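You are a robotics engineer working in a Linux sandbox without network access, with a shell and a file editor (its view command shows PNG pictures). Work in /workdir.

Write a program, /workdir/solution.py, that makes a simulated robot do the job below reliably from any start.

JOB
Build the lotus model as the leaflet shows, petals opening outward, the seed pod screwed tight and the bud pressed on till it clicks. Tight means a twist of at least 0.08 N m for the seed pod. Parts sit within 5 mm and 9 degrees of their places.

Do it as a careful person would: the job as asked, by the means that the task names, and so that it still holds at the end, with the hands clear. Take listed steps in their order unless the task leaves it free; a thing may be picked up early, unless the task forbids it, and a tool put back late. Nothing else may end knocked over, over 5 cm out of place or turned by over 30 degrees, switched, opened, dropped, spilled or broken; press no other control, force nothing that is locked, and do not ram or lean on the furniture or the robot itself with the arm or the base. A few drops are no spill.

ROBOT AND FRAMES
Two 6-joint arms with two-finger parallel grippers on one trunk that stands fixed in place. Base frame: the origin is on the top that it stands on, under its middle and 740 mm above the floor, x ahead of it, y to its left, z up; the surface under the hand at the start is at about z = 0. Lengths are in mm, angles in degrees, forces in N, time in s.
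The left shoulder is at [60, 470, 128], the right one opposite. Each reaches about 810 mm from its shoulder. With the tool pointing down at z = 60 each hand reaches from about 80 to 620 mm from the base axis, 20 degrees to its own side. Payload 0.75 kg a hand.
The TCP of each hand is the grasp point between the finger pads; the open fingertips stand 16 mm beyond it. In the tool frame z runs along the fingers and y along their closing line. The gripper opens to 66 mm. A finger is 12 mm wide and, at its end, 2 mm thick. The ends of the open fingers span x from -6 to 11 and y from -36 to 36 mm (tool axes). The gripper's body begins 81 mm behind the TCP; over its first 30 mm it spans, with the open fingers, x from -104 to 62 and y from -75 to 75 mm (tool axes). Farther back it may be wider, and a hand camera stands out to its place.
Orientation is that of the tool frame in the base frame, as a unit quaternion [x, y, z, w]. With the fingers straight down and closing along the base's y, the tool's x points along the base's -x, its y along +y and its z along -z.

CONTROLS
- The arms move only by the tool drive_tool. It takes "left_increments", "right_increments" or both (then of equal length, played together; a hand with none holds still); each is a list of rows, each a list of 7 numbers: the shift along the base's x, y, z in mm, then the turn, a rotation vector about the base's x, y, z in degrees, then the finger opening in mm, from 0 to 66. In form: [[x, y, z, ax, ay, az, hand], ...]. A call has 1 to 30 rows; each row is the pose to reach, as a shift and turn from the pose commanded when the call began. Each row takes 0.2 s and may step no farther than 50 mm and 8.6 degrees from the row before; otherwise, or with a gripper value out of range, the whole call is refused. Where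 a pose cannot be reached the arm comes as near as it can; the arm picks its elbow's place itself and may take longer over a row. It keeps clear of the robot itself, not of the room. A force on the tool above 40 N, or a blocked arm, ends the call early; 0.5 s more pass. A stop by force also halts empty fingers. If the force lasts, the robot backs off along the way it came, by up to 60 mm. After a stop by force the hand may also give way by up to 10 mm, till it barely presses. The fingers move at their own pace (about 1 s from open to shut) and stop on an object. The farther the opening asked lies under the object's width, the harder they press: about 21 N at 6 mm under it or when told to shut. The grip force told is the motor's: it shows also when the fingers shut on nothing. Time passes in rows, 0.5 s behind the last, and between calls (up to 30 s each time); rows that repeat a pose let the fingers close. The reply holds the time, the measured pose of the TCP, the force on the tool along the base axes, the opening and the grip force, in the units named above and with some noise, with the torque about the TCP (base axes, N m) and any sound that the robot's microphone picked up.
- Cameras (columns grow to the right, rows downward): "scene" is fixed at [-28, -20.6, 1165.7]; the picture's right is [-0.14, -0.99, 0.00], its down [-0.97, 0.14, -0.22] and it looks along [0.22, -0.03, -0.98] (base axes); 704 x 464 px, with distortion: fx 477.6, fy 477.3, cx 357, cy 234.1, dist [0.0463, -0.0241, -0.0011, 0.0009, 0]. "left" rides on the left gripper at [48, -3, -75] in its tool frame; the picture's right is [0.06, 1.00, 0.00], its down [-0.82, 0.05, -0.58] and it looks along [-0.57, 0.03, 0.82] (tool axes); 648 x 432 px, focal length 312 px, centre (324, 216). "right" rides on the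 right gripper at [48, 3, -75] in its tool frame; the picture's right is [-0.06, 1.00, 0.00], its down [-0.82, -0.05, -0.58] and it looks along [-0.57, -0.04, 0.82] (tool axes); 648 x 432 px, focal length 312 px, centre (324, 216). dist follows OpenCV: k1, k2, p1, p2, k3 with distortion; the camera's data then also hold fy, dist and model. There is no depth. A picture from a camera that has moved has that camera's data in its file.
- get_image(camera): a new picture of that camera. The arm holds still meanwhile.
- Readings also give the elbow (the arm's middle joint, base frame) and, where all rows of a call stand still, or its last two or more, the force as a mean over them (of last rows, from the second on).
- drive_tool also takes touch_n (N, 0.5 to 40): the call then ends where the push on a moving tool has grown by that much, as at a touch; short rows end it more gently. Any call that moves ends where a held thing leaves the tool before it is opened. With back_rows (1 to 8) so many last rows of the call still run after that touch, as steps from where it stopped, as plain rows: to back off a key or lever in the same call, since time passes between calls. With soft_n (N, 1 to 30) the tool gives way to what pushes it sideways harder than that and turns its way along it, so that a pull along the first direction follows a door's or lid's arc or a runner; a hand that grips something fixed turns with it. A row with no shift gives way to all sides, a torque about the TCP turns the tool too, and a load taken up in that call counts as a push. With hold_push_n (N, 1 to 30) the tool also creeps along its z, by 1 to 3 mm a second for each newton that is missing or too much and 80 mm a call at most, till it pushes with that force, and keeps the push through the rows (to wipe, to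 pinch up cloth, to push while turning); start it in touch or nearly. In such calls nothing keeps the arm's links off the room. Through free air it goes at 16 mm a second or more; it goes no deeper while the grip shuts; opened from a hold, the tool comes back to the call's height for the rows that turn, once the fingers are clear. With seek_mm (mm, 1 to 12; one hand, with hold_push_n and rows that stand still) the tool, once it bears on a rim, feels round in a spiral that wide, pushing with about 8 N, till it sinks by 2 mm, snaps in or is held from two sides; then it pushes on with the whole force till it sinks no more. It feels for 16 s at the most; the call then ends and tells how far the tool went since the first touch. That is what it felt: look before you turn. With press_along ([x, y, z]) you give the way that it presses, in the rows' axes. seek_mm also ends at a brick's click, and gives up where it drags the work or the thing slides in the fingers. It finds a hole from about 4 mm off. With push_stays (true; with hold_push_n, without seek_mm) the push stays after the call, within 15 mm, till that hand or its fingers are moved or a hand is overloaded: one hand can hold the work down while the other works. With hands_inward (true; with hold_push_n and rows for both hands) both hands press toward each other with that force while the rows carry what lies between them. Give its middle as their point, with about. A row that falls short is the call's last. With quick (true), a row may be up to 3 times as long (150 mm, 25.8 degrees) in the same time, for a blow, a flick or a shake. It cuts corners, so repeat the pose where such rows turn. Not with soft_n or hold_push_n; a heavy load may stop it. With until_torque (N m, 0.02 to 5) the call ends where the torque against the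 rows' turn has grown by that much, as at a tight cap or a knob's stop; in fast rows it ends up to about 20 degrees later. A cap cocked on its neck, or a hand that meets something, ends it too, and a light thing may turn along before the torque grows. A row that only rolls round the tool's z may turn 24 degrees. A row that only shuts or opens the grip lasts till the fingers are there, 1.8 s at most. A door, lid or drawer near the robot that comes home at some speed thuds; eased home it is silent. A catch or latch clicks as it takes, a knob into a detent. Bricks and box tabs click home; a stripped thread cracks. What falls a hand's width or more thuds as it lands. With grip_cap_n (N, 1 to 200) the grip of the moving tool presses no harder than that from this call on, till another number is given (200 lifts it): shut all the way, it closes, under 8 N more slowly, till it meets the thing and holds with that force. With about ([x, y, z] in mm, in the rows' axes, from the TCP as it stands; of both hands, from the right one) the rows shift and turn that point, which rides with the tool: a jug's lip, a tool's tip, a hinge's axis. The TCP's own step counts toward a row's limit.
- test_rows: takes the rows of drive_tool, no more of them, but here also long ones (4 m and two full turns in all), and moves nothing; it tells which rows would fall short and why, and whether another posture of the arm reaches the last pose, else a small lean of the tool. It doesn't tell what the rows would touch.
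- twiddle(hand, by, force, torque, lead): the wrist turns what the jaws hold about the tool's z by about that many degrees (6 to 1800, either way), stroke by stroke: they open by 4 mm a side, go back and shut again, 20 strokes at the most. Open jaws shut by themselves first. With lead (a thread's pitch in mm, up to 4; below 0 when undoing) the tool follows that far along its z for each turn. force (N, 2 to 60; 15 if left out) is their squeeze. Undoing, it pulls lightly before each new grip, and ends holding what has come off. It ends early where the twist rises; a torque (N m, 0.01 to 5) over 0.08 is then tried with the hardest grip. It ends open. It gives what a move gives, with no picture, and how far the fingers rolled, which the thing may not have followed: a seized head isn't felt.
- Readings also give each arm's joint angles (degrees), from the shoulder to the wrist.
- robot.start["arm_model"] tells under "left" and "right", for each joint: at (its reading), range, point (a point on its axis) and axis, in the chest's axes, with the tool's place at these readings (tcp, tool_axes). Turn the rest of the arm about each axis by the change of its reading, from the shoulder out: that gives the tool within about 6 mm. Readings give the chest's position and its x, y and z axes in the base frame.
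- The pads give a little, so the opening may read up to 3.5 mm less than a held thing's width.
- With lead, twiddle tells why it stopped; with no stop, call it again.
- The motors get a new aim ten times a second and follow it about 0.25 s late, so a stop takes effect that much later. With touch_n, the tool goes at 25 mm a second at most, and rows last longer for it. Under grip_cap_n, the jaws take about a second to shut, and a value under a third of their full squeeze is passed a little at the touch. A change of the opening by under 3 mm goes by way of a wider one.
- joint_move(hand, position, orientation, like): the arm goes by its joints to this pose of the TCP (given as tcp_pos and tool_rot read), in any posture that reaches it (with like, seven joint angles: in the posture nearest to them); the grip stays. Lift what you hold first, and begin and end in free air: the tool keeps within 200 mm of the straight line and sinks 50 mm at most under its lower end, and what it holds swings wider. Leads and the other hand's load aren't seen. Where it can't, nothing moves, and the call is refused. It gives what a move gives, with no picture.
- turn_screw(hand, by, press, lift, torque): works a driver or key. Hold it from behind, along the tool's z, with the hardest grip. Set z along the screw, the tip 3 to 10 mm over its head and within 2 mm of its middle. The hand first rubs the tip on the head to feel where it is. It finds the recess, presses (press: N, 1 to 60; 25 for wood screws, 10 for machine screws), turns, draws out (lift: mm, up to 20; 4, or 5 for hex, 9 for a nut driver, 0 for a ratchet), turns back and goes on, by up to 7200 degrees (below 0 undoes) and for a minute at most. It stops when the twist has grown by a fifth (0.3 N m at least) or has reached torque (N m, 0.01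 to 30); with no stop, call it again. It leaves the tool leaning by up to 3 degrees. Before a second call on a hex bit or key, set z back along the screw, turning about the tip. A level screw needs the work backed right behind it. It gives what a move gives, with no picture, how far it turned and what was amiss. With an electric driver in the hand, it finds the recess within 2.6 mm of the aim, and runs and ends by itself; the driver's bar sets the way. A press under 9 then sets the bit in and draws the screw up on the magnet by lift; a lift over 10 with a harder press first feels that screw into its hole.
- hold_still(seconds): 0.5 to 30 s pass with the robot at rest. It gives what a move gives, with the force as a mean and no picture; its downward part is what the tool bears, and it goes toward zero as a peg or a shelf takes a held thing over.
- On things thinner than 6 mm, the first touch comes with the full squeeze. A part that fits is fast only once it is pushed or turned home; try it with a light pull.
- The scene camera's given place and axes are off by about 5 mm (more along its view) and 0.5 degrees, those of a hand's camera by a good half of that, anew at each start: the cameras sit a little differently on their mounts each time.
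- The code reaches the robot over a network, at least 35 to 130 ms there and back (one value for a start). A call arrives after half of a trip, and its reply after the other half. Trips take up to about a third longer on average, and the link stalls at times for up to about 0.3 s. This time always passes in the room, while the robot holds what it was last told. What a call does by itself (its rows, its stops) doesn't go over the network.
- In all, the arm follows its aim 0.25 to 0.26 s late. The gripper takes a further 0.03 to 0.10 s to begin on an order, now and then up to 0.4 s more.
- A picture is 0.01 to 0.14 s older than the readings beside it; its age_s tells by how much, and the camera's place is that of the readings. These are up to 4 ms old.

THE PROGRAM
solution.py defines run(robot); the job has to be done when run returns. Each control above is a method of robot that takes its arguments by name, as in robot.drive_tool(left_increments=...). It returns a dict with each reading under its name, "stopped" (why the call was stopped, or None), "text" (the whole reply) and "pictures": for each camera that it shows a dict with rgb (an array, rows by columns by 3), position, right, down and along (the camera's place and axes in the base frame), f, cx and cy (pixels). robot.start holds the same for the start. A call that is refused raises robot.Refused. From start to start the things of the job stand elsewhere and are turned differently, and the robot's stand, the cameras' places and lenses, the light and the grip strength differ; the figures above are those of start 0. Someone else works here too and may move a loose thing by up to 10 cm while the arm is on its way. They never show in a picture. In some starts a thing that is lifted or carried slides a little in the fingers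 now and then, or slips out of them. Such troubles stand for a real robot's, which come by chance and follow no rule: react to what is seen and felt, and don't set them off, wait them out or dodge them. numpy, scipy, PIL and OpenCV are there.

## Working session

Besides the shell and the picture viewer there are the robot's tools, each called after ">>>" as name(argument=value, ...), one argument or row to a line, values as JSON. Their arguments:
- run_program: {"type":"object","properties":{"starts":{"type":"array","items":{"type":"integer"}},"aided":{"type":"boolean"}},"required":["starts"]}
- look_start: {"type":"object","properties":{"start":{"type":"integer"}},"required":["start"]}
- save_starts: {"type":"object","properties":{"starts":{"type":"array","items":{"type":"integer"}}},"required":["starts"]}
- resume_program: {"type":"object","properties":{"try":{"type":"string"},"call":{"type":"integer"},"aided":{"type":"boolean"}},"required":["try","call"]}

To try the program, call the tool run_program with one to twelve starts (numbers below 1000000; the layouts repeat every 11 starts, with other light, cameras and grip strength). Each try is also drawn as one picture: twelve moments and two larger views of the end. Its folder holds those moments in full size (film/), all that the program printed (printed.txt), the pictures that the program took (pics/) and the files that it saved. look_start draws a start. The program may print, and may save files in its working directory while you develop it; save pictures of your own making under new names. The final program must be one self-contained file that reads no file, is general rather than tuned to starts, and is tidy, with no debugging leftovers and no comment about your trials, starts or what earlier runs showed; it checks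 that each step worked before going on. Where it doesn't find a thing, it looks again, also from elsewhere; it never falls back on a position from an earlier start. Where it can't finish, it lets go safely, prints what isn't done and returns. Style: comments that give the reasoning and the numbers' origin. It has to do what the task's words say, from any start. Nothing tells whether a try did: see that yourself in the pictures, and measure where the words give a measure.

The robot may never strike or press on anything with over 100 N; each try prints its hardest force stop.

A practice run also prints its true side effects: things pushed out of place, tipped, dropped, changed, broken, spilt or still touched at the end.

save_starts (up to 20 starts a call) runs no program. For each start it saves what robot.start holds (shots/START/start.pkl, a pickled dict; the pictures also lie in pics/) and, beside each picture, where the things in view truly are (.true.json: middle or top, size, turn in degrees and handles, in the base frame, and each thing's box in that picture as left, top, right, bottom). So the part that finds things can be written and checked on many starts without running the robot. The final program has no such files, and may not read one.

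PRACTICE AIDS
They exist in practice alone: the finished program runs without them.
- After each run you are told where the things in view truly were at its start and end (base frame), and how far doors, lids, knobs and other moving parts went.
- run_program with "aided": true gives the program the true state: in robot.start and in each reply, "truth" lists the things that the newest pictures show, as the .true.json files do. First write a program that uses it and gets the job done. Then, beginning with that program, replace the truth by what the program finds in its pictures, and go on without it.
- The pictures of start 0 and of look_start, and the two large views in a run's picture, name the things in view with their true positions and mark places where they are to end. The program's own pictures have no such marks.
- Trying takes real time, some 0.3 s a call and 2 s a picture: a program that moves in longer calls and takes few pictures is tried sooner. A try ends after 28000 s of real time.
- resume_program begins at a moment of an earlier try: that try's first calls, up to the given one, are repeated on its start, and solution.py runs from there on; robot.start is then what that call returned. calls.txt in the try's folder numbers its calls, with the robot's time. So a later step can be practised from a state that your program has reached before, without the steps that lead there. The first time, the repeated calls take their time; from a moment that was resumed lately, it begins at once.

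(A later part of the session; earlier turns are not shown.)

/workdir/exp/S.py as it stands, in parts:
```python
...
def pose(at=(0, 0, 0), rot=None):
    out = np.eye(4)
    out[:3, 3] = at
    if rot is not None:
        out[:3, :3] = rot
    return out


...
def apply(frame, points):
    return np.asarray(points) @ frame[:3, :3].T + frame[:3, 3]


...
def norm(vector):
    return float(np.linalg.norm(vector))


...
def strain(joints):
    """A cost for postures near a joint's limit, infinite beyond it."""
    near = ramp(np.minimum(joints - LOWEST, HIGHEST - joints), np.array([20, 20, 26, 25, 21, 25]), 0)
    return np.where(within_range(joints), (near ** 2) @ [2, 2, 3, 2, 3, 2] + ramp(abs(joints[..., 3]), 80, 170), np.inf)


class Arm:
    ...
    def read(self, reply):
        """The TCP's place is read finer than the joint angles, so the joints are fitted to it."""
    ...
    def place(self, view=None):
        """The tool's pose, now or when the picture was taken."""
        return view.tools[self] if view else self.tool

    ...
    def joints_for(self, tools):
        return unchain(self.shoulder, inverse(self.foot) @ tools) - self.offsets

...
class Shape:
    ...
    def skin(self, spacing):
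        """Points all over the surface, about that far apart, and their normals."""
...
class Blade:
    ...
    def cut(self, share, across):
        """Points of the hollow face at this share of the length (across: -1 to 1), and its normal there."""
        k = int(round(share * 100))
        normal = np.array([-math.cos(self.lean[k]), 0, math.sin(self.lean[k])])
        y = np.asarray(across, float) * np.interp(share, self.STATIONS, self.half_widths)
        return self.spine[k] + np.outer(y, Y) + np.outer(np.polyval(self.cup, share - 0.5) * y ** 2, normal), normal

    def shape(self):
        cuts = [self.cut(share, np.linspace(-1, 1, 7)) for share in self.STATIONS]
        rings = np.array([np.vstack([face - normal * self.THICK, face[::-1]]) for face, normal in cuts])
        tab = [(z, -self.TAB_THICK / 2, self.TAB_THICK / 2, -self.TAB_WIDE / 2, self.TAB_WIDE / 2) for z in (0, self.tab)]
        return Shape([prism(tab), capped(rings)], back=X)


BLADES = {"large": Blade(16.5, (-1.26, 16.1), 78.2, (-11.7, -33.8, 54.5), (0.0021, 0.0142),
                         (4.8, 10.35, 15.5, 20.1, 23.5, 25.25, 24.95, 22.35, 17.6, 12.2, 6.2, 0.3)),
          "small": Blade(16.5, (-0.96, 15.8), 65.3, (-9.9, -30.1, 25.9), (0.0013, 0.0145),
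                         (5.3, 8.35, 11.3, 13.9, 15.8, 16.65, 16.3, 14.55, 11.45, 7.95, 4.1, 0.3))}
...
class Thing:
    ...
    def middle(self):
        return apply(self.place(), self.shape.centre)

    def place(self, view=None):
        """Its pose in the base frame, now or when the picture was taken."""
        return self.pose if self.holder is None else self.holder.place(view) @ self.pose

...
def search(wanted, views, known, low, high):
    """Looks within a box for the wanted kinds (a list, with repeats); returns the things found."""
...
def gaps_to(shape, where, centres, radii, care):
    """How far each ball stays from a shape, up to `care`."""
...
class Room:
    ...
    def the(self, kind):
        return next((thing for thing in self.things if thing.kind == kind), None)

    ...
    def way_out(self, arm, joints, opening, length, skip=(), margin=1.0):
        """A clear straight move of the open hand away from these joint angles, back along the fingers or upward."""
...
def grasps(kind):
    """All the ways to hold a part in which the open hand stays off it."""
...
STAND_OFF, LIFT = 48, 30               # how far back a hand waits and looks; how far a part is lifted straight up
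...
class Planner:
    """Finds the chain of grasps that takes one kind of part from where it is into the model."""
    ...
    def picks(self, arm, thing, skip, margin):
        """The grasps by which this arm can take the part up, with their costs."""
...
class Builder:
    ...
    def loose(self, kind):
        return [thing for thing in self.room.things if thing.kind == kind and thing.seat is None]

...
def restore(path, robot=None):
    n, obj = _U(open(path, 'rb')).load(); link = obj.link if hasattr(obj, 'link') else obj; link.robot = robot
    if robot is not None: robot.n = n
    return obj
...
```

```bash
cd /workdir && for s in 44 45 57 47 48 49 50 51 52 53 54; do echo "== $s"; grep -E "TROUBLE|drag [lr]|failed|Trace|Error|END|stopped in|force" runs/017_start$s/log.txt | sed 's/where=.*//' | cut -c1-170 | head -40; done
```

```text
== 44
 365   701    reply drive_tool stopped in row 9 (right hand): the torque grew by the amount asked; the commanded pose is now the measured one {'stopped in row 9 (right ha
 617  1117 TROUBLE no way was found to take up the large petal 
 621  1123 TROUBLE no way was found to take up the large petal 
 625  1128 TROUBLE no way was found to take up the large petal 
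 629  1133 TROUBLE no way was found to take up the large petal 
 633  1137 TROUBLE no way was found to take up the large petal 
 637  1142 TROUBLE no way was found to take up the large petal 
 641  1146 TROUBLE no way was found to take up the large petal 
 645  1151 TROUBLE no way was found to take up the large petal 
 649  1156 TROUBLE no way was found to take up the large petal 
 653  1160 TROUBLE no way was found to take up the large petal 
 657  1165 TROUBLE no way was found to take up the large petal 
 661  1170 TROUBLE no way was found to take up the large petal 
 665  1174 TROUBLE no way was found to take up the large petal 
 669  1179 TROUBLE no way was found to take up the large petal 
 673  1184 TROUBLE no way was found to take up the large petal 
 675  1190 END cpu=102.9 mb=245
== 45
 295   582    reply drive_tool stopped in row 14 (left hand): the torque grew by the amount asked; the commanded pose is now the measured one {'stopped in row 14 (left ha
 579  1054 drag left [195. 388.   1.] [ -0. -50.   0.] cost=0.59
 587  1069 TROUBLE the fingers did not get round the large petal 
 592  1075 drag left [195. 389.   1.] [ -0. -50.   0.] cost=1.32
 601  1089    reply drive_tool stopped in row 4 (left hand): the force on the tool passed its limit at 49 N (the readings are from after the stop); the commanded pose is 
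 601  1089 TROUBLE a move was cut short (stopped in row 4 (left hand): the force on the tool passed its limit at 49 N (the readings are from after the stop); the commande
 606  1096 drag left [196. 390.   1.] [ -0. -50.   0.] cost=0.75
 615  1111    reply drive_tool stopped in row 4 (left hand): the force on the tool passed its limit at 46 N (the readings are from after the stop); the commanded pose is 
 615  1111 TROUBLE a move was cut short (stopped in row 4 (left hand): the force on the tool passed its limit at 46 N (the readings are from after the stop); the commande
1035  1805 END cpu=144.97 mb=249
== 57
 275   543    reply drive_tool stopped in row 16 (left hand): the torque grew by the amount asked; the commanded pose is now the measured one {'stopped in row 16 (left ha
 351   671 TROUBLE the large petal has shifted in the hand 
 358   680 TROUBLE the large petal has shifted in the hand 
 785  1379 TROUBLE the fingers did not close on the small petal 
 801  1406 drag right [ 405. -354.   13.] [ 0. 75.  0.] cost=2.18
 817  1441 TROUBLE no way was found to take up the small petal 
 821  1446 drag right [ 403. -349.   13.] [ 25. -43.   0.] cost=2.17
 842  1493 TROUBLE no way was found to take up the small petal 
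 846  1498 drag right [ 405. -348.   13.] [ 0. 50.  0.] cost=1.2
 921  1635 TROUBLE no way was found to take up the small petal 
 925  1646 TROUBLE no way was found to take up the small petal 
 929  1658 TROUBLE no way was found to take up the small petal 
 933  1668 TROUBLE no way was found to take up the small petal 
 937  1680 TROUBLE no way was found to take up the small petal 
 941  1690 TROUBLE no way was found to take up the small petal 
 945  1701 TROUBLE no way was found to take up the small petal 
 949  1710 TROUBLE no way was found to take up the small petal 
 953  1720 TROUBLE no way was found to take up the small petal 
 957  1728 TROUBLE no way was found to take up the small petal 
 961  1738 TROUBLE no way was found to take up the small petal 
 965  1747 TROUBLE no way was found to take up the small petal 
 969  1756 TROUBLE no way was found to take up the small petal 
 973  1765 TROUBLE no way was found to take up the small petal 
 977  1774 TROUBLE no way was found to take up the small petal 
 979  1786 END cpu=219.48 mb=243
== 47
 296   568    reply drive_tool stopped in row 14 (left hand): the torque grew by the amount asked; the commanded pose is now the measured one {'stopped in row 14 (left ha
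 908  1556   fitting failed 
 909  1558 TROUBLE the right arm can't reach that far 
1035  1738 END cpu=141.32 mb=254
== 48
 277   518    reply drive_tool stopped in row 12 (left hand): the torque grew by the amount asked; the commanded pose is now the measured one {'stopped in row 12 (left ha
 491   842 TROUBLE the fingers did not get round the large petal 
 739  1218 TROUBLE the small petal is not where it was 
 985  1608 TROUBLE no free way for the left arm 
1054  1721 END cpu=136.19 mb=246
== 49
 280   557    reply drive_tool stopped in row 8 (left hand): the torque grew by the amount asked; the commanded pose is now the measured one {'stopped in row 8 (left hand
1036  1767 END cpu=138.25 mb=246
== 50
  79   171 TROUBLE the fingers did not close on the leaf 
 339   646    reply drive_tool stopped in row 15 (right hand): the torque grew by the amount asked; the commanded pose is now the measured one {'stopped in row 15 (right 
1064  1776 drag right [378. -59. 116.] [ -0. -75.   0.] cost=1.54
1085  1822 TROUBLE no way was found to take up the large petal 
1089  1826 drag left [406.  -7. 116.] [25.  0.  0.] cost=5.61
1113  1871 TROUBLE no way was found to take up the large petal 
1117  1879 drag left [351. 136.  42.] [-25.   0.   0.] cost=0.0
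1120  1887 TROUBLE the large petal is not where it was 
1216  2054 TROUBLE the large petal was not found 
1298  2198 TROUBLE the large petal was not found 
1385  2353 TROUBLE the large petal was not found 
1472  2508 drag left [453.  98.  35.] [50.  0.  0.] cost=0.0
1475  2520 TROUBLE the large petal is not where it was 
1567  2682 TROUBLE the large petal was not found 
1648  2829 drag left [439.  70.  41.] [43. 25.  0.] cost=0.0
1651  2839 TROUBLE the large petal is not where it was 
1741  2997 TROUBLE the large petal was not found 
1819  3140 TROUBLE the large petal was not found 
1904  3293 TROUBLE the large petal was not found 
1985  3443 TROUBLE the large petal was not found 
2071  3602 TROUBLE the large petal was not found 
2152  3747 TROUBLE the large petal was not found 
2153  3753 END cpu=252.78 mb=247
== 51
 275   506    reply drive_tool stopped in row 5 (left hand): the torque grew by the amount asked; the commanded pose is now the measured one {'stopped in row 5 (left hand
 969  1567 TROUBLE the bud is not where it was 
1029  1667 END cpu=134.28 mb=245
== 52
 269   540    reply drive_tool stopped in row 6 (left hand): the torque grew by the amount asked; the commanded pose is now the measured one {'stopped in row 6 (left hand
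 318   626 TROUBLE the fingers did not close on the large petal 
 800  1405 TROUBLE the small petal is not where it was 
 870  1524 TROUBLE the fingers did not get round the small petal 
1026  1787 TROUBLE the base was not found again 
1040  1804 TROUBLE the base was not found again 
1045  1814 END cpu=148.62 mb=246
== 53
 308   588    reply drive_tool stopped in row 16 (left hand): the torque grew by the amount asked; the commanded pose is now the measured one {'stopped in row 16 (left ha
 600  1056 TROUBLE the small petal is not where it was 
1001  1707 END cpu=143.1 mb=251
== 54
 277   512    reply drive_tool stopped in row 12 (left hand): the torque grew by the amount asked; the commanded pose is now the measured one {'stopped in row 12 (left ha
 876  1408 drag right [489. -54.   3.] [-25. -43.   0.] cost=1.4
 921  1491    reply drive_tool stopped in row 17 (left hand): the held thing left the tool; the commanded pose is now the measured one {'stopped in row 17 (left hand)': '
 921  1491 TROUBLE a move was cut short (stopped in row 17 (left hand): the held thing left the tool; the commanded pose is now the measured one) 
1053  1682 END cpu=139.97 mb=245
```

```bash
cd /workdir && awk '$1>=1020 && $1<=1120' runs/017_start50/log.txt | cut -c1-200 | head -70; echo; awk '$1>=1005' runs/017_start52/log.txt | cut -c1-200 | head -30; for s in 45 47 48 49 51 53 54; do grep "inspect base" runs/017_start$s/log.txt; done
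```

```text
1021  1711   sight stalk [np.float64(0.89)] moved=[ 0.1 -0.4  0.  -0.1  0.2 -0.2]
1021  1711   watch 0.91 0.49 foot=[-0.2  -0.67 -1.41] held=[ 0.  -0.  -0.1  0.  -0.1  0.1] base=[-0.3 -0.1 -0.1 -0. ] shift=[ 0.8 -0.2 -0.2]
1026  1716   watch 0.93 0.46 foot=[ 0.2  -0.16 -1.27] held=[ 0.3 -0.2 -1.3  0.2  0.1  0.7] base=[ 0.5  0.1 -0.3 -0.5] shift=[ 0.7 -0.6 -0.3]
1026  1716   sits stalk 0.93 113 [ 0.2  -0.16 -1.27] [ 0.19 -0.1   0.69]
1026  1716 plan right [ 336. -405.   23.] round 0 75 0 cost=2.55 brushed=0
1029  1726   sight bud [np.float64(0.84)] moved=[ 0.6 -0.1 -1.   0.3  1.7 -0.2]
1031  1730   at grasp 0.89 [-0.72  1.09  0.75  0.04  0.05 -0.13]
1033  1733   gripped round 0 75 0 opening=30.2 width=33.2
1035  1735   sight bud [np.float64(0.74)] moved=[-0.5  0.5 -0.7 -3.8 -1.4 -0.8]
1035  1735 next right fit=1.78 relay=inf grasp=None at=None
1037  1741 lookout [-41.26  26.74  69.   -52.65  66.03  77.06] drag=[0. 0. 0.]
1041  1746   watch 0.51 0.00 foot=[-0.37 -2.52 28.81] held=[-1.1 -1.2  1.2  1.1 -0.8 -0.8] base=[-0.1  2.7  0.9  0.8] shift=[-0.   0.7  0.6]
1041  1746   model 0.5 moved=3.84
1041  1746   sight bud [np.float64(0.75)] moved=[ 0.1  0.   0.3 -0.   0.5 -0.2]
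1041  1746   watch 0.75 0.54 0.00 foot=[-0.28 -2.48 28.58] held=[-0.   0.   0.  -0.1 -0.  -0. ] base=[-0.3  0.1 -0.  -0.1] shift=[-0.5 -1.4 -0.4]
1044  1749   sight bud [np.float64(0.74)] moved=[-0.1  0.1 -0.3  0.5 -0.   0.1]
1044  1749   watch 0.74 0.68 0.00 foot=[ 0.17  2.15 13.47] held=[-0.  0.  0.  0. -0.  0.] base=[-0.3  0.  -0.1 -0.2] shift=[-0.3 -1.5 -0.6]
1045  1751   peck 0 [0. 0.] felt=[-0.37  0.24  3.53]
1047  1751   sight bud [np.float64(0.75)] moved=[ 0.5 -0.1  0.1 -0.1 -0.1 -0.1]
1047  1751   watch 0.74 0.50 0.00 foot=[-0.14 -0.05  3.1 ] held=[-0.   0.   0.  -0.1 -0.  -0. ] base=[-0.3 -0.1 -0.1 -0.2] shift=[-0.3 -1.4 -0.5]
1048  1753    reply drive_tool None {'heard': 'snap'}
1048  1753   pressing [ 0.48 -0.4   0.06] snap
1053  1758   watch 0.75 0.33 0.00 foot=[-0.11 -0.01 -0.21] held=[-0.4  0.1 -0.2 -0.4 -0.6 -0.3] base=[-0.1 -0.1 -0.  -0.1] shift=[-1.1 -1.5 -0.2]
1053  1758   sits bud 0.75 192 [-0.11 -0.01 -0.21] [-0.68 -0.12 -0.29]
1064  1776 inspect base 0.63
1064  1776   sits leaf 0.76 188 [-0.11 -0.11  1.37] [ 0.7  -0.18  0.47]
1064  1776   sits stem 0.38 75 [ 0.26 -0.96 -2.27] [-1.5  -0.11 -1.62]
1064  1776   sits ring 0.34 91 [-1.11  1.38  0.73] [1.53 2.77 0.93]
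1064  1776   sits pod 0.66 125 [1.12 1.61 3.65] [-3.06  1.27 -0.3 ]
1064  1776   sits large 0.87 149 [-1.66 -0.46  3.76] [1.13 3.01 2.27]
1064  1776   sits large 0.86 171 [ 0.43 -0.06  3.21] [1.35 4.62 2.31]
1064  1776   sits large 0.84 44 [-0.67  1.18  2.32] [-1.84  2.16  3.67]
1064  1776   sits large 0.74 53 [0.37 0.41 1.69] [-2.59  4.81  3.9 ]
1064  1776   sits large 0.58 210 [0.69 1.12 1.47] [2.58 4.   4.42]
1064  1776   sits large 0.68 54 [-1.92  0.37  3.62] [-0.61  1.4   2.61]
1064  1776   sits small 0.79 116 [-0.44 -0.86  3.07] [2.04 3.04 2.16]
1064  1776   sits small 0.77 112 [ 1.13 -0.23  2.47] [0.92 4.85 2.25]
1064  1776   sits small 0.84 60 [-0.98  1.42  3.83] [-1.12  1.87  2.22]
1064  1776   sits small 0.79 99 [-1.74 -0.45  4.24] [1.81 1.96 2.77]
1064  1776   sits small 0.73 101 [0.75 1.02 2.5 ] [-1.6   5.31  2.26]
1064  1776   sits small 0.86 67 [-0.74  2.23  3.34] [-1.4  4.2  3.6]
1064  1776   sits stalk 0.79 117 [-0.47 -0.45 -0.01] [-0.25 -0.33  0.43]
1064  1776   sits bud 0.62 216 [-0.18  0.02  1.39] [ 0.7  -0.73 -0.1 ]
1064  1776 drag right [378. -59. 116.] [ -0. -75.   0.] cost=1.54
1066  1785   sight large [np.float64(0.65)] moved=[0.2 0.8 0.1 0.4 0.2 0.2]
1072  1793   at grasp 1.85 [ 0.33  0.13  1.97  0.14 -0.8  -0.22]
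1085  1822   tray left tray 0.61 69 [-0.1  1.3 -0.   0.   0.   0.1]
1085  1822   tray right tray 0.65 425 [-0.5 -0.2  0.3 -0.  -0.  -0.1]
1085  1822 found; missing ['large']
1085  1822 TROUBLE no way was found to take up the large petal where=take_up:2364 < mount:2376 < build:2420
1089  1826 drag left [406.  -7. 116.] [25.  0.  0.] cost=5.61
1093  1838   sight large [np.float64(0.73)] moved=[ 1.  -1.7 -1.9 -2.   2.  -3.2]
1100  1847   at grasp 0.41 [-0.54 -0.51  0.22  0.54 -0.34 -0.2 ]
1113  1871   tray left tray 0.57 220 [-0.8  1.2 -0.   0.   0.   0.1]
1113  1871   tray right tray 0.31 17 [-0.3  0.   0.   0.  -0.  -0.1]
1113  1871 found; missing ['large']
1113  1871 TROUBLE no way was found to take up the large petal where=take_up:2364 < mount:2376 < build:2420
1117  1879 drag left [351. 136.  42.] [-25.   0.   0.] cost=0.0
1120  1887   sight large [np.float64(0.05)] moved=[-2.3 -2.   0.4  1.4  0.9  1.5]
1120  1887 TROUBLE the large petal is not where it was where=approach:1873 < drag:1911 < take_up:2360 < mount:2376 < build:2420

 [-0.02  0.46  0.15  0.94  0.18 -0.87  0.   -0.02  0.03  0.14 -0.4  -0.85 -2.48 -1.21  0.17  0.21  0.01]] leftover=[0.04 0.04 0.05 0.01 0.01 0.01] n=3278 px=0.24 per=[  1   0   0   0 178  22 285   6  
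1005  1759   sight bud [np.float64(0.7), np.float64(0.67), np.float64(0.67)] moved=[ 0.  -0.1 -0.   0.2  0.   0. ]
1005  1759   watch 0.70 0.83 0.00 foot=[ 0.28  0.03 13.54] held=[-0.   0.   0.  -0.2  0.  -0.2] base=[ 0.  -0.1 -0.  -0.1] shift=[-0.  -0.   0.5]
1006  1762   peck 0 [0. 0.] felt=[-0.39 -0.23  5.14]
1008  1762   sight bud [np.float64(0.69), np.float64(0.66), np.float64(0.66)] moved=[ 0.1 -0.1  0.  -0.1 -0.  -0. ]
1008  1762   watch 0.69 0.82 0.00 foot=[-0.28 -0.22  4.92] held=[-0.   0.   0.  -0.1  0.  -0.1] base=[ 0.  -0.2  0.1 -0.1] shift=[ 0.  -0.1  0.6]
1009  1764   pressing [0.07 0.02 1.11] 
1010  1765    reply drive_tool None {'heard': 'snap'}
1010  1765   pressing [ 0.04 -0.22 -0.01] snap
1015  1769   watch 0.74 0.72 0.00 foot=[-0.05  0.02 -0.05] held=[-0.1 -0.4 -0.   0.6 -0.1  0.1] base=[ 0.6 -0.2 -0.  -0.2] shift=[-0.4 -1.1  0.4]
1015  1769   sits bud 0.74 203 [-0.05  0.02 -0.05] [-0.1  -0.57  0.11]
1026  1787 inspect base 0.39
1026  1787 TROUBLE the base was not found again where=inspect:2331 < build:2424
1040  1804 inspect base 0.38
1040  1804 TROUBLE the base was not found again where=inspect:2331 < build:2424
1045  1814 END cpu=148.62 mb=246
 405   765 inspect base 0.66
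 579  1054 inspect base 0.51
1034  1797 inspect base 0.47
 460   820 inspect base 0.63
1034  1732 inspect base 0.5
 387   687 inspect base 0.78
1053  1715 inspect base 0.69
 444   808 inspect base 0.65
 682  1193 inspect base 0.54
 807  1401 inspect base 0.55
 967  1653 inspect base 0.49
1035  1760 inspect base 0.51
 430   733 inspect base 0.63
 546   915 inspect base 0.59
 618  1021 inspect base 0.58
1028  1661 inspect base 0.55
 760  1304 inspect base 0.67
1000  1700 inspect base 0.64
 766  1244 inspect base 0.56
1052  1676 inspect base 0.57
```

```bash
cd /workdir && ls runs/017_start44/ck | tail -8 && ls runs/017_start44/film && cat exp/g4.py && cat exp/mont.py && grep -E "plan|stock" runs/017_start44/log.txt | cut -c1-900
```

```text
0645_before_large.ck
0649_before_large.ck
0653_before_large.ck
0657_before_large.ck
0661_before_large.ck
0665_before_large.ck
0669_before_large.ck
0673_before_large.ck
00_0s.png
01_46s.png
02_73s.png
03_116s.png
04_210s.png
05_299s.png
06_377s.png
07_522s.png
08_724s.png
09_946s.png
10_1053s.png
11_1190s.png
from g0 import *
def survey_of(s,run='009_start%d',ck='cal.ck'):
    link=restore('/workdir/runs/%s/%s'%(run%s,ck))
    for a in link.arms: a.white=table_colour([v for v in link.views if v.arm is a])
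    for v in link.views:
        if not hasattr(v,'hands'):
            v.hands={a:(v.joints if a is v.arm else a.joints_for(mirrored(a,*HOME)),66.) for a in link.arms}; v.white=None
        v.locate()
    return link
def drawer(things,others=(),spacing=1.5):
    def draw(t,proj,v):
        for th in things:
            T=th.place(v); p,a,k=th.shape.outline(apply(inverse(T),v.eye),spacing); P=apply(T,p)
            ok=unhidden(v.eye,P+2*unit(v.eye-P),blockers(v,[o for o in others if o is not th]))
            for q,kk in zip(proj(P[ok]),k[ok]):
                if 0<=q[0]<t.shape[1]-1 and 0<=q[1]<t.shape[0]-1: t[int(q[1]+.5),int(q[0]+.5)]=[(255,0,0),(0,0,255),(0,255,255)][kk]
    return draw
def whole(views,things,out,cols=3,s=.8,others=()):
    d=drawer(things,others,2.5); tiles=[]
    for v in views:
        t=cv2.resize(v.rgb,None,fx=s,fy=s); d(t,lambda p:(v.project(p)+.5)*s-.5,v); tiles.append(t)
    while len(tiles)%cols: tiles.append(np.zeros_like(tiles[0]))
    cv2.imwrite(out,np.vstack([np.hstack(tiles[i:i+cols]) for i in range(0,len(tiles),cols)])[...,::-1])
import sys, glob
from PIL import Image, ImageDraw
def mont(files, out, cols=3, scale=1.0, crop=None, rot=False):
    ims=[]
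    for f in files:
        im=Image.open(f).convert('RGB')
        if crop: im=im.crop(crop)
        if rot: im=im.rotate(180)
        if scale!=1: im=im.resize((int(im.width*scale),int(im.height*scale)),Image.LANCZOS)
        ImageDraw.Draw(im).text((3,3),f.split('/')[-1],fill=(255,255,0))
        ims.append(im)
    w=max(i.width for i in ims); h=max(i.height for i in ims)
    M=Image.new('RGB',(w*min(cols,len(ims)),h*((len(ims)+cols-1)//cols)))
    for k,im in enumerate(ims): M.paste(im,((k%cols)*w,(k//cols)*h))
    M.save(out)
if __name__=='__main__':
    import argparse
    a=argparse.ArgumentParser(); a.add_argument('files',nargs='+'); a.add_argument('-o',default='/workdir/v/m.png'); a.add_argument('-c',type=int,default=3); a.add_argument('-s',type=float,default=1); a.add_argument('--crop'); a.add_argument('--rot',action='store_true')
    a=a.parse_args()
    mont(a.files,a.o,a.c,a.s,tuple(map(int,a.crop.split(','))) if a.crop else None,a.rot)
 152   313 stock leaflet [540, -106, 131] 0.37 right tray [305, -378, 13] 0.68 left tray [303, 195, 12] 0.79 base [216, -112, 11] 0.65 stem [363, 81, 69] 0.88 leaf [131, -316, 32] 0.76 stalk [392, -397, 83] 0.82 pod [370, -89, 15] 0.79 ring [301, -334, 19] 0.66 large [315, 161, 23] 0.84 large [495, 257, 1] 0.83 large [420, 357, 1] 0.88 large [54, 319, 0] 0.71 large [179, 46, 5] 0.79 large [149, 140, 0] 0.83 small [451, -352, 3] 0.86 small [357, -576, 2] 0.82 bud [284, -504, 14] 0.55 small [283, -596, 2] 0.88 small [396, -455, 10] 0.83 small [228, -538, 4] 0.88
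 152   313 plan right [ 131. -316.   32.] round 0 0 0 cost=0.02 brushed=0
 179   349 plan left [363.  81.  69.] round 0 15 30 cost=0.37 brushed=0
 221   409 plan right [ 301. -334.   19.] round 0 0 0 cost=0.03 brushed=0
 250   454 plan right [370. -89.  15.] round 0 0 0 cost=0.0 brushed=0
 374   720 plan left [495. 257.   1.] across 0.55 0 1 -15 1 8 cost=14.35 brushed=0
 418   786 plan left [149. 140.  -0.] across 0.55 0 -1 -15 1 8 cost=14.98 brushed=0
 462   852 plan left [315. 161.  23.] across 0.65 0 1 -15 1 8 cost=15.13 brushed=0
 516   941 plan left [420. 357.   1.] across 0.55 0 1 -15 1 5 cost=16.39 brushed=0
 560  1013 plan left [ 54. 319.  -0.] across 0.55 0 -1 -45 1 5 cost=19.71 brushed=0
```

View /workdir/runs/017_start44/film.png

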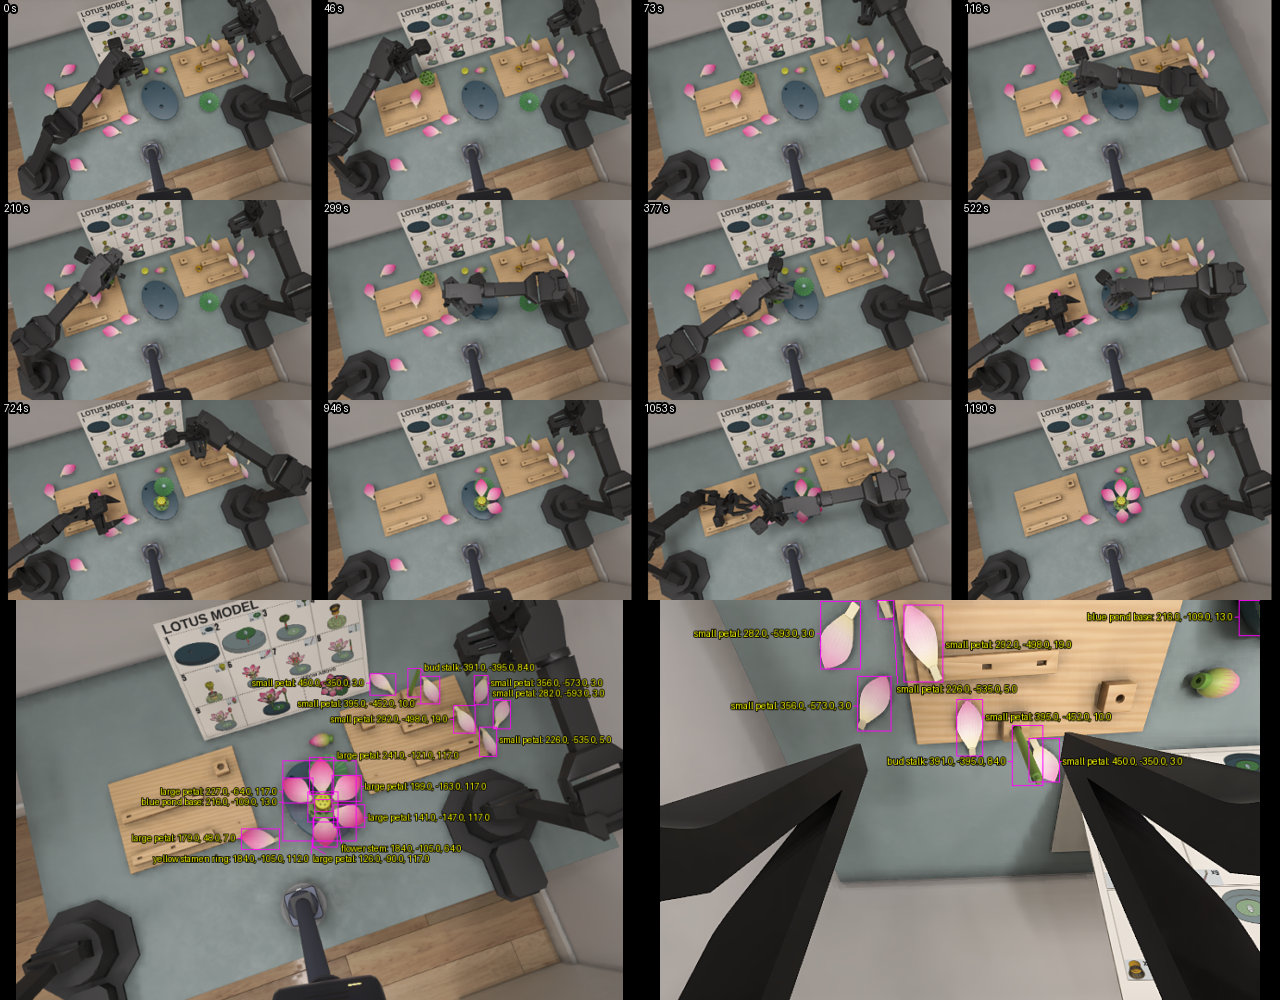

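```bash
cd /workdir/exp && export OMP_NUM_THREADS=1 OPENBLAS_NUM_THREADS=1 && ls ../runs/017_start44/ck | head -30 | tr '\n' ' '; cat > t.py <<'EOF'
from g4 import *
import S,glob
S.DEBUG=lambda *a,**k:0
for ck in ('0374_before_large','0621_before_large'):
    B=restore('/workdir/runs/017_start44/ck/%s.ck'%ck); room=B.room
    t=min(B.loose('large'),key=lambda t:norm(t.middle[:2]-[179,46]))
    print(ck,'table',room.table,t.pose.round(2),apply(t.pose,t.shape.corners)[...,2].min(), 'tab',apply(t.pose,(0,0,0)),'tip',apply(t.pose,BLADES['large'].spine[-1]))
    tr=room.the('left tray'); print('tray',tr.pose[:3,3], 'gap',gaps_to(tr.shape,tr.pose,apply(t.pose,t.shape.skin(3)[0]),0,20).min())
    for sh in (0.45,0.55,0.65): print(apply(t.pose,BLADES['large'].cut(sh,[-1,1])[0]).round(1).tolist())
    P=Planner(room,'large')
    for arm in room.arms:
        for margin in (0.8,-1,-3):
            ps=sorted(P.picks(arm,t,[t],margin),key=lambda o:o[0])
            print(arm.name,margin,len(ps),[(round(c,1),g.name, bool(room.way_out(arm,arm.joints_for(t.place()@g.tool),g.opening,STAND_OFF,[],margin))) for c,g in ps[:5]])
        gs=grasps('large'); j=arm.joints_for(np.array([t.place()@g.tool for g in gs])); print(' reach',np.isfinite(strain(j)).sum(),len(gs))
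EOF
python3 t.py
```

```text
0152_before_leaf.ck 0163_hover.ck 0179_before_stem.ck 0198_hover.ck 0221_before_ring.ck 0234_hover.ck 0250_before_pod.ck 0262_hover.ck 0367_snug.ck 0374_before_large.ck 0388_offer.ck 0402_hover.ck 0418_before_large.ck 0431_offer.ck 0446_hover.ck 0462_before_large.ck 0475_offer.ck 0489_hover.ck 0505_before_large.ck 0516_before_large.ck 0528_offer.ck 0544_hover.ck 0560_before_large.ck 0575_offer.ck 0590_hover.ck 0606_before_large.ck 0617_before_large.ck 0621_before_large.ck 0625_before_large.ck 0629_before_large.ck 0374_before_large table -2.229697296415991 [[  0.62  -0.77  -0.14 163.99]
 [  0.58   0.34   0.74   5.4 ]
 [ -0.52  -0.54   0.66   0.66]
 [  0.     0.     0.     1.  ]] -2.6166694865828366 tab [163.99   5.4    0.66] tip [193.64  86.33   9.8 ]
tray [302.89 194.51  -2.75] gap 1.2869295935180605
[[193.3, 40.6, 26.5], [155.8, 57.3, 0.2]]
[[196.7, 47.1, 27.1], [158.1, 64.3, 0.0]]
[[198.9, 54.1, 25.6], [162.5, 70.3, 0.1]]
left 0.8 0 []
left -1 0 []
left -3 22 [(np.float64(6.3), 'across 0.55 0 -1 -15 1 3', False), (np.float64(6.6), 'across 0.55 0 -1 -30 1 3', False), (np.float64(6.6), 'across 0.45 0 -1 -15 1 3', True), (np.float64(6.7), 'across 0.65 0 -1 -15 1 3', False), (np.float64(7.0), 'across 0.65 0 -1 -30 1 3', False)]
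 reach 149 501
right 0.8 0 []
right -1 0 []
right -3 21 [(np.float64(6.2), 'across 0.55 0 1 -15 1 3', False), (np.float64(6.3), 'across 0.55 0 -1 -15 1 3', False), (np.float64(6.6), 'across 0.55 0 1 -30 1 3', False), (np.float64(6.6), 'across 0.45 0 1 -15 1 3', False), (np.float64(6.6), 'across 0.55 0 -1 -30 1 3', False)]
 reach 150 501
0621_before_large table -2.229697296415991 [[  0.62  -0.77  -0.14 163.99]
 [  0.58   0.34   0.74   5.4 ]
 [ -0.52  -0.54   0.66   0.66]
 [  0.     0.     0.     1.  ]] -2.6166694865828366 tab [163.99   5.4    0.66] tip [193.64  86.33   9.8 ]
tray [302.63 194.1   -2.92] gap 1.2370657331146926
[[193.3, 40.6, 26.5], [155.8, 57.3, 0.2]]
[[196.7, 47.1, 27.1], [158.1, 64.3, 0.0]]
[[198.9, 54.1, 25.6], [162.5, 70.3, 0.1]]
left 0.8 0 []
left -1 0 []
left -3 22 [(np.float64(6.3), 'across 0.55 0 -1 -15 1 3', False), (np.float64(6.6), 'across 0.55 0 -1 -30 1 3', False), (np.float64(6.6), 'across 0.45 0 -1 -15 1 3', True), (np.float64(6.7), 'across 0.65 0 -1 -15 1 3', False), (np.float64(7.0), 'across 0.65 0 -1 -30 1 3', False)]
 reach 149 501
right 0.8 0 []
right -1 0 []
right -3 21 [(np.float64(6.2), 'across 0.55 0 1 -15 1 3', False), (np.float64(6.3), 'across 0.55 0 -1 -15 1 3', False), (np.float64(6.6), 'across 0.55 0 1 -30 1 3', False), (np.float64(6.6), 'across 0.45 0 1 -15 1 3', False), (np.float64(6.6), 'across 0.55 0 -1 -30 1 3', False)]
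 reach 150 501
```

```bash
cd /workdir && awk '$1>=770 && $1<=925' runs/017_start57/log.txt | sed 's/np.float64//g; s/where=.*//' | cut -c1-170 | grep -v "  tray" | head -80; echo; awk '$1>=575 && $1<=640' runs/017_start45/log.txt | sed 's/np.float64//g; s/where=.*//' | cut -c1-150 | head -30
```

```text
 770  1349   sight small [(0.72), (0.72)] moved=[-0.6  0.2 -0.7 -0.1  1.  -0.5]
 770  1349   watch 0.72 0.66 0.05 foot=[-0.17 -0.17  0.52] held=[ 0.1  0.   1.  -0.  -0.6  0.2] base=[ 0.4 -0.4  0.1 -0.1] shift=[-0.4  0.3 -0.3]
 775  1354   watch 0.52 0.68 0.19 foot=[-0.08  0.32  0.77] held=[-0.6 -0.3  0.5  2.5 -1.  -6.4] base=[ 0.5  0.2 -0.7  0.1] shift=[-0.5  0.3  0.6]
 775  1354   sits small 0.52 132 [-0.08  0.32  0.77] [-2.46  1.03 -6.43]
 775  1354 plan right [ 212. -457.    5.] across 0.55 -22 -1 45 1 3 cost=21.59 brushed=0
 780  1371   sight small [(0.84)] moved=[-0.4 -0.9 -1.1 -0.5 -0.7  0.2]
 782  1375   at grasp 0.88 [-1.32  0.14  0.13 -0.05 -0.06 -0.05]
 784  1377   gripped across 0.55 -22 -1 45 1 3 opening=0.1 width=35.54
 785  1379 TROUBLE the fingers did not close on the small petal 
 801  1406 found; missing []
 801  1406 drag right [ 405. -354.   13.] [ 0. 75.  0.] cost=2.18
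 803  1412   sight small [(0.83)] moved=[ 0.1  1.6 -0.3  0.2 -0.   0.1]
 805  1416   at grasp 0.86 [-0.09  0.17  0.83 -0.21 -0.2  -0.17]
 817  1441 found; missing []
 817  1441 TROUBLE no way was found to take up the small petal 
 821  1446 drag right [ 403. -349.   13.] [ 25. -43.   0.] cost=2.17
 823  1458   sight small [(0.9)] moved=[-0.3 -0.  -0.7  0.7  0.2  0.2]
 829  1466   at grasp 0.97 [ 0.13  0.26  1.04 -0.4   0.12 -0.54]
 842  1493 found; missing []
 842  1493 TROUBLE no way was found to take up the small petal 
 846  1498 drag right [ 405. -348.   13.] [ 0. 50.  0.] cost=1.2
 848  1509   sight small [(0.72)] moved=[-0.  -0.2 -0.2  0.8  0.2  0.1]
 851  1514   at grasp 0.65 [ 0.2   0.13  0.68  0.17  0.3  -0.02]
 863  1538 found; missing []
 863  1538 plan right [ 403. -345.   19.] tab -1 0 1 2 cost=16.17 brushed=0
 865  1544   sight small [(0.95)] moved=[-0.2 -0.2  0.1  0.2  0.2  0. ]
 867  1548   at grasp 0.42 [ 0.1  -0.6  -0.07 -0.09 -0.29  0.09]
 869  1550   gripped tab -1 0 1 2 opening=7.9 width=8.85
 871  1552   sight small [(0.89)] moved=[ 2.5 -0.4  1.   0.2  0.5  0.4]
 871  1552 next right fit=inf relay=12.89 grasp=across 0.55 0 -1 -15 -1 8 at=[220. 100. 240.]
 875  1563   sight small [(0.9)] moved=[-1.2  0.7  1.4 -0.   0.2  0.3]
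 877  1568   sight small [(0.88)] moved=[ 1.6 -0.7 -2.8 -0.3 -2.4 -0.4]
 879  1572   at grasp 0.47 [-0.28  0.59  0.16 -0.11 -0.11 -0.33]
 881  1574   gripped across 0.55 0 -1 -15 -1 8 opening=32.0 width=32.95
 885  1577   sight small [(0.88)] moved=[ 0.4 -0.5 -0.   0.2  0.1 -0.2]
 885  1577 next left fit=inf relay=6.58 grasp=flat 1 0 at=[220. 100. 240.]
 889  1588   sight small [(0.73)] moved=[ 0.3  0.7  0.6  0.1 -0.4  0.4]
 892  1594   sight small [(0.84)] moved=[-0.1 -0.3 -0.7  0.6  1.7  0.3]
 894  1598   at grasp 0.42 [ 0.4   0.56  0.24 -0.13  0.38  0.02]
 896  1600   gripped flat 1 0 opening=3.5 width=3
 900  1603   sight small [(0.83)] moved=[-0.  -0.7  1.   1.6 -0.6  3.7]
 900  1603 next right fit=0.0 relay=inf grasp=None at=None
 903  1614 lookout [-80.64   6.18  94.67  36.21  56.95 -62.08] drag=[0. 0. 0.]
 907  1620   watch 0.63 0.84 foot=[ 8.99 -0.23 41.34] held=[ 0.4  0.3 -0.1 -0.3  0.4  0.4] base=[-0.6 -0.1  0.4 -0.1] shift=[ 0.3 -0.   0.2]
 907  1620   model 0.54 moved=0.58
 907  1620   sight small [(0.79)] moved=[ 0.8  0.7 -0.3  0.1 -0.3  0.4]
 907  1620   watch 0.80 0.64 0.85 foot=[ 8.53 -0.68 41.58] held=[ 0.1  0.  -0.1 -0.  -0.  -0. ] base=[ 0.2  0.   0.1 -0.1] shift=[ 0.4 -0.2 -0.2]
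 910  1625   sight small [(0.78)] moved=[ 0.1 -0.2  0.3  0.   0.   0. ]
 910  1625   watch 0.78 0.64 0.78 foot=[ 3.94  1.46 18.23] held=[-0.   0.   0.1 -0.  -0.  -0. ] base=[ 0.2 -0.1  0.2 -0. ] shift=[ 0.4 -0.2 -0.5]
 911  1628   peck 0 [0. 0.] felt=[-0.56  0.41  7.39]
 913  1628   sight small [(0.87)] moved=[ 0.2 -0.  -0.5  0.1 -0.6  0.2]
 913  1628   watch 0.83 0.69 0.72 foot=[-0.14  0.85  7.64] held=[-0.   0.  -0.   0.  -0.  -0.1] base=[-0.3  0.   0.2 -0. ] shift=[ 0.8 -0.2 -0.7]
 916  1630   sight small [(0.84)] moved=[ 0.1 -0.  -0.2 -0.  -0.1 -0.1]
 916  1630   watch 0.83 0.65 0.60 foot=[0.35 0.48 0.92] held=[ 0.  -0.  -0.2  0.   0.   0.1] base=[ 0.4  1.2 -0.1  0.1] shift=[ 1.4 -0.3 -0.6]
 921  1635   watch 0.58 0.70 0.83 foot=[1.07 0.26 1.09] held=[-2.  -1.   0.8  0.1 -2.4 -0.7] base=[-0.6 -1.1  0.1 -0.2] shift=[ 1.7 -0.2 -0.8]
 921  1635   sits small 0.58 110 [1.07 0.26 1.09] [ 1.99  1.26 -0.73]
 921  1635 TROUBLE no way was found to take up the small petal 
 925  1646 TROUBLE no way was found to take up the small petal 

 579  1054 inspect base 0.51
 579  1054   sits large 0.86 156 [-0.68  0.28  0.07] [-1.07  4.06  0.04]
 579  1054 drag left [195. 388.   1.] [ -0. -50.   0.] cost=0.59
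 581  1061   sight large [(0.91)] moved=[-0.2  0.2 -0.5  0.5 -0.6 -0.1]
 587  1069   at grasp 2.51 [ 0.96 -0.34  2.5   0.07 -0.08 -0.15]
 587  1069 TROUBLE the fingers did not get round the large petal 
 592  1075 drag left [195. 389.   1.] [ -0. -50.   0.] cost=1.32
 594  1080   sight large [(0.86)] moved=[ 0.8  1.3  0.4 -0.  -0.2  0.1]
 600  1088   at grasp 1.29 [-0.4   0.21  1.25  0.07  0.32  0.18]
 601  1089    reply drive_tool stopped in row 4 (left hand): the force on the tool passed its limit at 49 N (the readings are from after the stop); th
 601  1089 TROUBLE a move was cut short (stopped in row 4 (left hand): the force on the tool passed its limit at 49 N (the readings are from after the
 606  1096 drag left [196. 390.   1.] [ -0. -50.   0.] cost=0.75
 608  1101   sight large [(0.89)] moved=[ 2.   3.7 -0.7  1.   1.   0. ]
 614  1110   at grasp 2.45 [ 0.36 -0.63  2.37  0.44 -0.06 -0.19]
 615  1111    reply drive_tool stopped in row 4 (left hand): the force on the tool passed its limit at 46 N (the readings are from after the stop); th
 615  1111 TROUBLE a move was cut short (stopped in row 4 (left hand): the force on the tool passed its limit at 46 N (the readings are from after the
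 620  1117 plan left [198. 394.   0.] tab 1 0 1 2 cost=30.17 brushed=7
 623  1132   sight large [(0.73)] moved=[-0.9 -0.9  1.4  0.4 -2.   0.2]
 629  1140   at grasp 1.88 [ 2.5   1.31  1.27 -0.32 -0.04  0.34]
 631  1142   gripped tab 1 0 1 2 opening=7.8 width=8.85
 633  1144   sight large [(0.31), (0.3), (0.3), (0.31), (0.26), (0.18), (0.12), (0.23), (0.29), (0.3), (0.05), (0.33)] moved=[  1.8  -0.3   3.9  -0.4 
 633  1144 next left fit=inf relay=14.13 grasp=across 0.55 0 1 0 -1 8 at=[220. 200. 240.]
 637  1154   sight large [(0.27), (0.24), (0.24), (0.14), (0.12), (0.18), (0.21), (0.17), (0.26), (0.23), (0.13), (0.28)] moved=[  1.3   0.2   2.9  -0
 639  1159   sight large [(0.93)] moved=[ 0.   0.4 -0.2  1.2 -3.   0.1]
```

```bash
cd /workdir/exp && cat > gs.py <<'EOF'
import re,glob,sys,collections
C=collections.defaultdict(lambda:[0,0]); 
for f in sorted(sum((glob.glob('/workdir/runs/%s_*/log.txt'%r) for r in sys.argv[1:]),[])):
    L=open(f).read().split('\n'); cur=None
    for l in L:
        m=re.search(r'plan (\w+) \[(.*?)\] (.*?) cost=([\d.]+) brushed=(\d+)',l)
        if m: cur=m; grip=None; continue
        if cur and 'gripped' in l: grip=re.search(r'opening=([\d.]+) width=([\d.]+)',l).groups()
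        if cur and ('TROUBLE' in l or ' next ' in l):
            n=cur.group(3).split(); ok=' next ' in l
            if n[0]=='round': key='round'
            elif n[0]=='across': key='across skew%d lean%d bite%s'%(abs(int(n[2])),abs(int(n[4]))>15,n[6])
            else: key=n[0]
            if not ok and 'not where it was' in l and not grip: key='moved'
            C[key][ok]+=1
            if (not ok and key!='moved') or n[0] in('tab','rim') or 'skew22' in key: print(f.split('/')[-2],l.split()[0],cur.group(1)[0],cur.group(2).replace('.','').split(),cur.group(3),grip,'ok' if ok else re.sub(' where=.*','',l.split('TROUBLE')[1])[:40])
            cur=None
for k in sorted(C): print(k,'fail',C[k][0],'ok',C[k][1])
EOF
python3 gs.py 015 016 017 | tr -d "'" | cut -c1-150
```

```text
016_start31 608 l [230, 395, 4] tab -1 -15 1 5 (7.7, 8.85) ok
016_start31 760 r [223, -434, 2] tab -1 -15 1 2 (8.2, 8.85) ok
016_start31 927 r [320, -159, 5] tab 1 -15 1 2 (7.6, 8.85) ok
016_start33 593 r [226, 40, 6] tab 1 -60 1 2 (13.7, 8.85)  the fingers did not close on the large 
016_start33 610 r [226, 41, 5] tab 1 -60 1 2 (13.9, 8.85)  the fingers did not close on the large 
016_start33 626 r [227, 42, 5] tab 1 -60 1 2 (14.3, 8.85)  the fingers did not close on the large 
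016_start33 664 r [217, 51, 3] tab 1 -60 1 2 (11.6, 8.85) ok
016_start33 799 r [395, -454, 10] tab -1 0 1 5 (7.9, 8.85) ok
016_start33 970 r [227, -538, 3] tab -1 -15 1 2 (8.0, 8.85) ok
016_start34 585 l [196, 389, 1] across 0.55 22 1 30 1 8 None  a move was cut short (out of reach)
016_start34 593 l [195, 389, 1] tab 1 -30 1 2 None  a move was cut short (out of reach)
016_start34 603 l [196, 388, 1] across 0.55 22 -1 30 1 8 None  a move was cut short (out of reach)
016_start34 851 r [485, -198, 9] tab 1 -15 1 5 (7.8, 8.85) ok
016_start34 896 r [403, -241, 17] tab -1 0 1 2 (7.9, 8.85) ok
016_start34 956 r [491, -39, 2] across 0.55 22 1 -30 1 5 (32.1, 35.54) ok
016_start39 578 l [450, 58, 2] across 0.55 -22 1 -45 1 5 (49.0, 54.14) ok
016_start39 894 r [348, -287, 9] tab -1 -15 1 2 (7.6, 8.85) ok
016_start40 573 l [204, 380, 2] tab -1 -45 1 5 (7.8, 8.85) ok
016_start40 676 r [505, -223, 8] tab -1 -30 1 5 (8.1, 8.85) ok
016_start40 813 r [233, 49, 3] tab 1 15 1 2 (7.9, 8.85) ok
016_start40 863 r [321, -238, 12] tab -1 0 1 5 (8.1, 8.85) ok
016_start41 546 l [456, 225, 9] tab 1 -45 1 5 (8.0, 8.85) ok
016_start41 790 r [400, -91, 11] tab -1 -30 1 2 None  the small petal is not where it was
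016_start41 861 l [400, -91, 11] tab 1 30 1 5 None  the fingers did not get round the small
016_start41 876 r [402, -92, 10] tab 1 -30 1 2 (8.4, 8.85) ok
016_start43 552 l [295, 365, 12] across 0.55 0 -1 15 1 5 None  the fingers did not get round the large
016_start43 566 l [295, 364, 11] across 0.55 0 1 15 1 5 None  the fingers did not get round the large
016_start43 584 l [295, 364, 12] across 0.45 0 -1 -30 1 3 None  a move was cut short (stopped in row 2 
016_start43 614 l [277, 360, 11] across 0.55 0 -1 15 1 5 None  the fingers did not get round the large
016_start43 626 l [277, 359, 11] across 0.55 0 1 15 1 5 None  the fingers did not get round the large
016_start43 636 l [277, 359, 10] across 0.55 0 -1 -30 1 5 None  the fingers did not get round the large
016_start43 645 l [277, 359, 10] across 0.55 0 -1 0 1 5 None  the fingers did not get round the large
016_start43 655 l [277, 359, 10] across 0.55 0 1 0 1 5 None  the fingers did not get round the large
016_start43 664 l [277, 359, 10] across 0.45 0 1 30 1 5 None  the fingers did not get round the large
016_start46 563 l [483, 100, 6] across 0.55 22 -1 15 1 5 (49.2, 54.14) ok
016_start46 677 r [349, -513, 5] tab 1 -15 1 2 (8.1, 8.85) ok
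016_start46 722 r [293, -187, 13] tab 1 -30 1 2 (7.8, 8.85) ok
016_start46 766 r [286, -492, 4] tab 1 -30 1 2 (9.9, 8.85) ok
016_start46 807 r [213, -458, 5] across 0.55 -22 -1 30 1 5 None  a move was cut short (out of reach)
016_start46 821 r [212, -458, 4] across 0.55 -22 1 30 1 3 (32.1, 35.54) ok
016_start46 883 r [406, -355, 13] tab -1 -15 1 2 (8.2, 8.85) ok
017_start45 633 l [198, 394, 0] tab 1 0 1 2 (7.8, 8.85) ok
017_start45 790 r [432, -138, 32] tab 1 -30 1 5 (11.4, 8.85) ok
017_start45 833 r [485, -198, 8] tab 1 -15 1 5 (8.1, 8.85) ok
017_start45 880 r [403, -241, 17] tab -1 0 1 2 (7.3, 8.85) ok
017_start45 927 r [490, -39, 2] across 0.55 22 1 -30 1 5 (33.5, 35.54) ok
017_start47 737 r [433, -287, 8] tab -1 -15 1 2 (7.8, 8.85) ok
017_start47 784 r [491, -283, -0] tab -1 -15 1 2 (7.9, 8.85) ok
017_start47 877 l [462, 8, 0] across 0.55 22 -1 15 1 5 (32.9, 35.54) ok
017_start48 443 l [325, 457, 10] across 0.55 22 -1 0 1 8 (49.3, 54.14) ok
017_start48 491 l [486, 304, 1] across 0.55 0 1 -15 1 3 None  the fingers did not get round the large
017_start48 581 l [164, 344, 1] across 0.55 -22 1 30 1 8 (49.0, 54.14) ok
017_start48 641 r [234, -134, 7] tab 1 -15 1 5 (8.2, 8.85) ok
017_start48 861 r [224, -239, 5] tab -1 -15 1 2 (8.1, 8.85) ok
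017_start48 906 r [434, -206, 10] tab -1 -15 1 2 (7.8, 8.85) ok
017_start48 985 l [364, -28, 15] round 1 -90 0 None  no free way for the left arm
017_start49 907 r [220, -324, 5] tab 1 -30 1 5 (7.6, 8.85) ok
017_start50 79 l [203, -203, 68] round 1 -135 0 (0.2, 7.8)  the fingers did not close on the leaf
017_start50 931 r [348, -287, 11] tab -1 -15 1 2 (8.0, 8.85) ok
017_start51 555 l [204, 381, 3] across 0.55 22 1 30 1 5 (49.1, 54.14) ok
017_start51 769 r [504, -223, 8] tab -1 -30 1 5 (8.6, 8.85) ok
017_start51 819 r [232, 49, 4] tab 1 15 1 5 (8.2, 8.85) ok
017_start51 868 r [320, -238, 12] tab -1 -15 1 5 (8.1, 8.85) ok
017_start52 318 l [455, 225, 9] tab 1 -45 1 5 (14.1, 8.85)  the fingers did not close on the large 
017_start52 385 l [455, 224, 9] tab -1 -45 1 5 (8.7, 8.85) ok
017_start52 800 r [399, -92, 11] tab -1 -30 1 2 None  the small petal is not where it was
017_start52 870 l [399, -92, 11] tab 1 30 1 2 None  the fingers did not get round the small
017_start52 896 r [399, -92, 11] tab 1 -30 1 2 (10.1, 8.85) ok
017_start53 460 r [186, 213, 2] tab 1 -15 1 5 (7.8, 8.85) ok
017_start53 558 l [230, 394, 3] across 0.55 -22 -1 -45 1 3 (49.0, 54.14) ok
017_start53 768 r [224, -434, 3] tab -1 -15 1 2 (7.7, 8.85) ok
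017_start53 874 r [319, -159, 5] tab 1 -15 1 2 (7.8, 8.85) ok
017_start54 776 r [295, -222, 11] tab -1 -15 1 2 (7.7, 8.85) ok
017_start54 823 r [321, -278, 13] tab 1 15 -1 2 (7.8, 8.85) ok
017_start57 347 l [483, 101, 5] across 0.55 22 -1 15 1 5 (49.1, 54.14) ok
017_start57 654 r [348, -512, 5] tab 1 -15 1 2 (8.0, 8.85) ok
017_start57 698 r [293, -187, 13] tab 1 -30 1 2 (8.1, 8.85) ok
017_start57 740 r [285, -491, 4] tab 1 -30 1 2 (8.1, 8.85) ok
017_start57 785 r [212, -457, 5] across 0.55 -22 -1 45 1 3 (0.1, 35.54)  the fingers did not close on the small 
017_start57 871 r [403, -345, 19] tab -1 0 1 2 (7.9, 8.85) ok
across skew0 lean0 bite3 fail 1 ok 9
across skew0 lean0 bite5 fail 6 ok 48
across skew0 lean0 bite8 fail 0 ok 88
across skew0 lean1 bite3 fail 1 ok 2
across skew0 lean1 bite5 fail 2 ok 5
across skew0 lean1 bite8 fail 0 ok 8
across skew22 lean0 bite5 fail 0 ok 3
across skew22 lean0 bite8 fail 0 ok 1
across skew22 lean1 bite3 fail 1 ok 2
across skew22 lean1 bite5 fail 1 ok 4
across skew22 lean1 bite8 fail 2 ok 1
end fail 0 ok 1
flat fail 0 ok 2
moved fail 5 ok 0
round fail 2 ok 108
tab fail 7 ok 44
```

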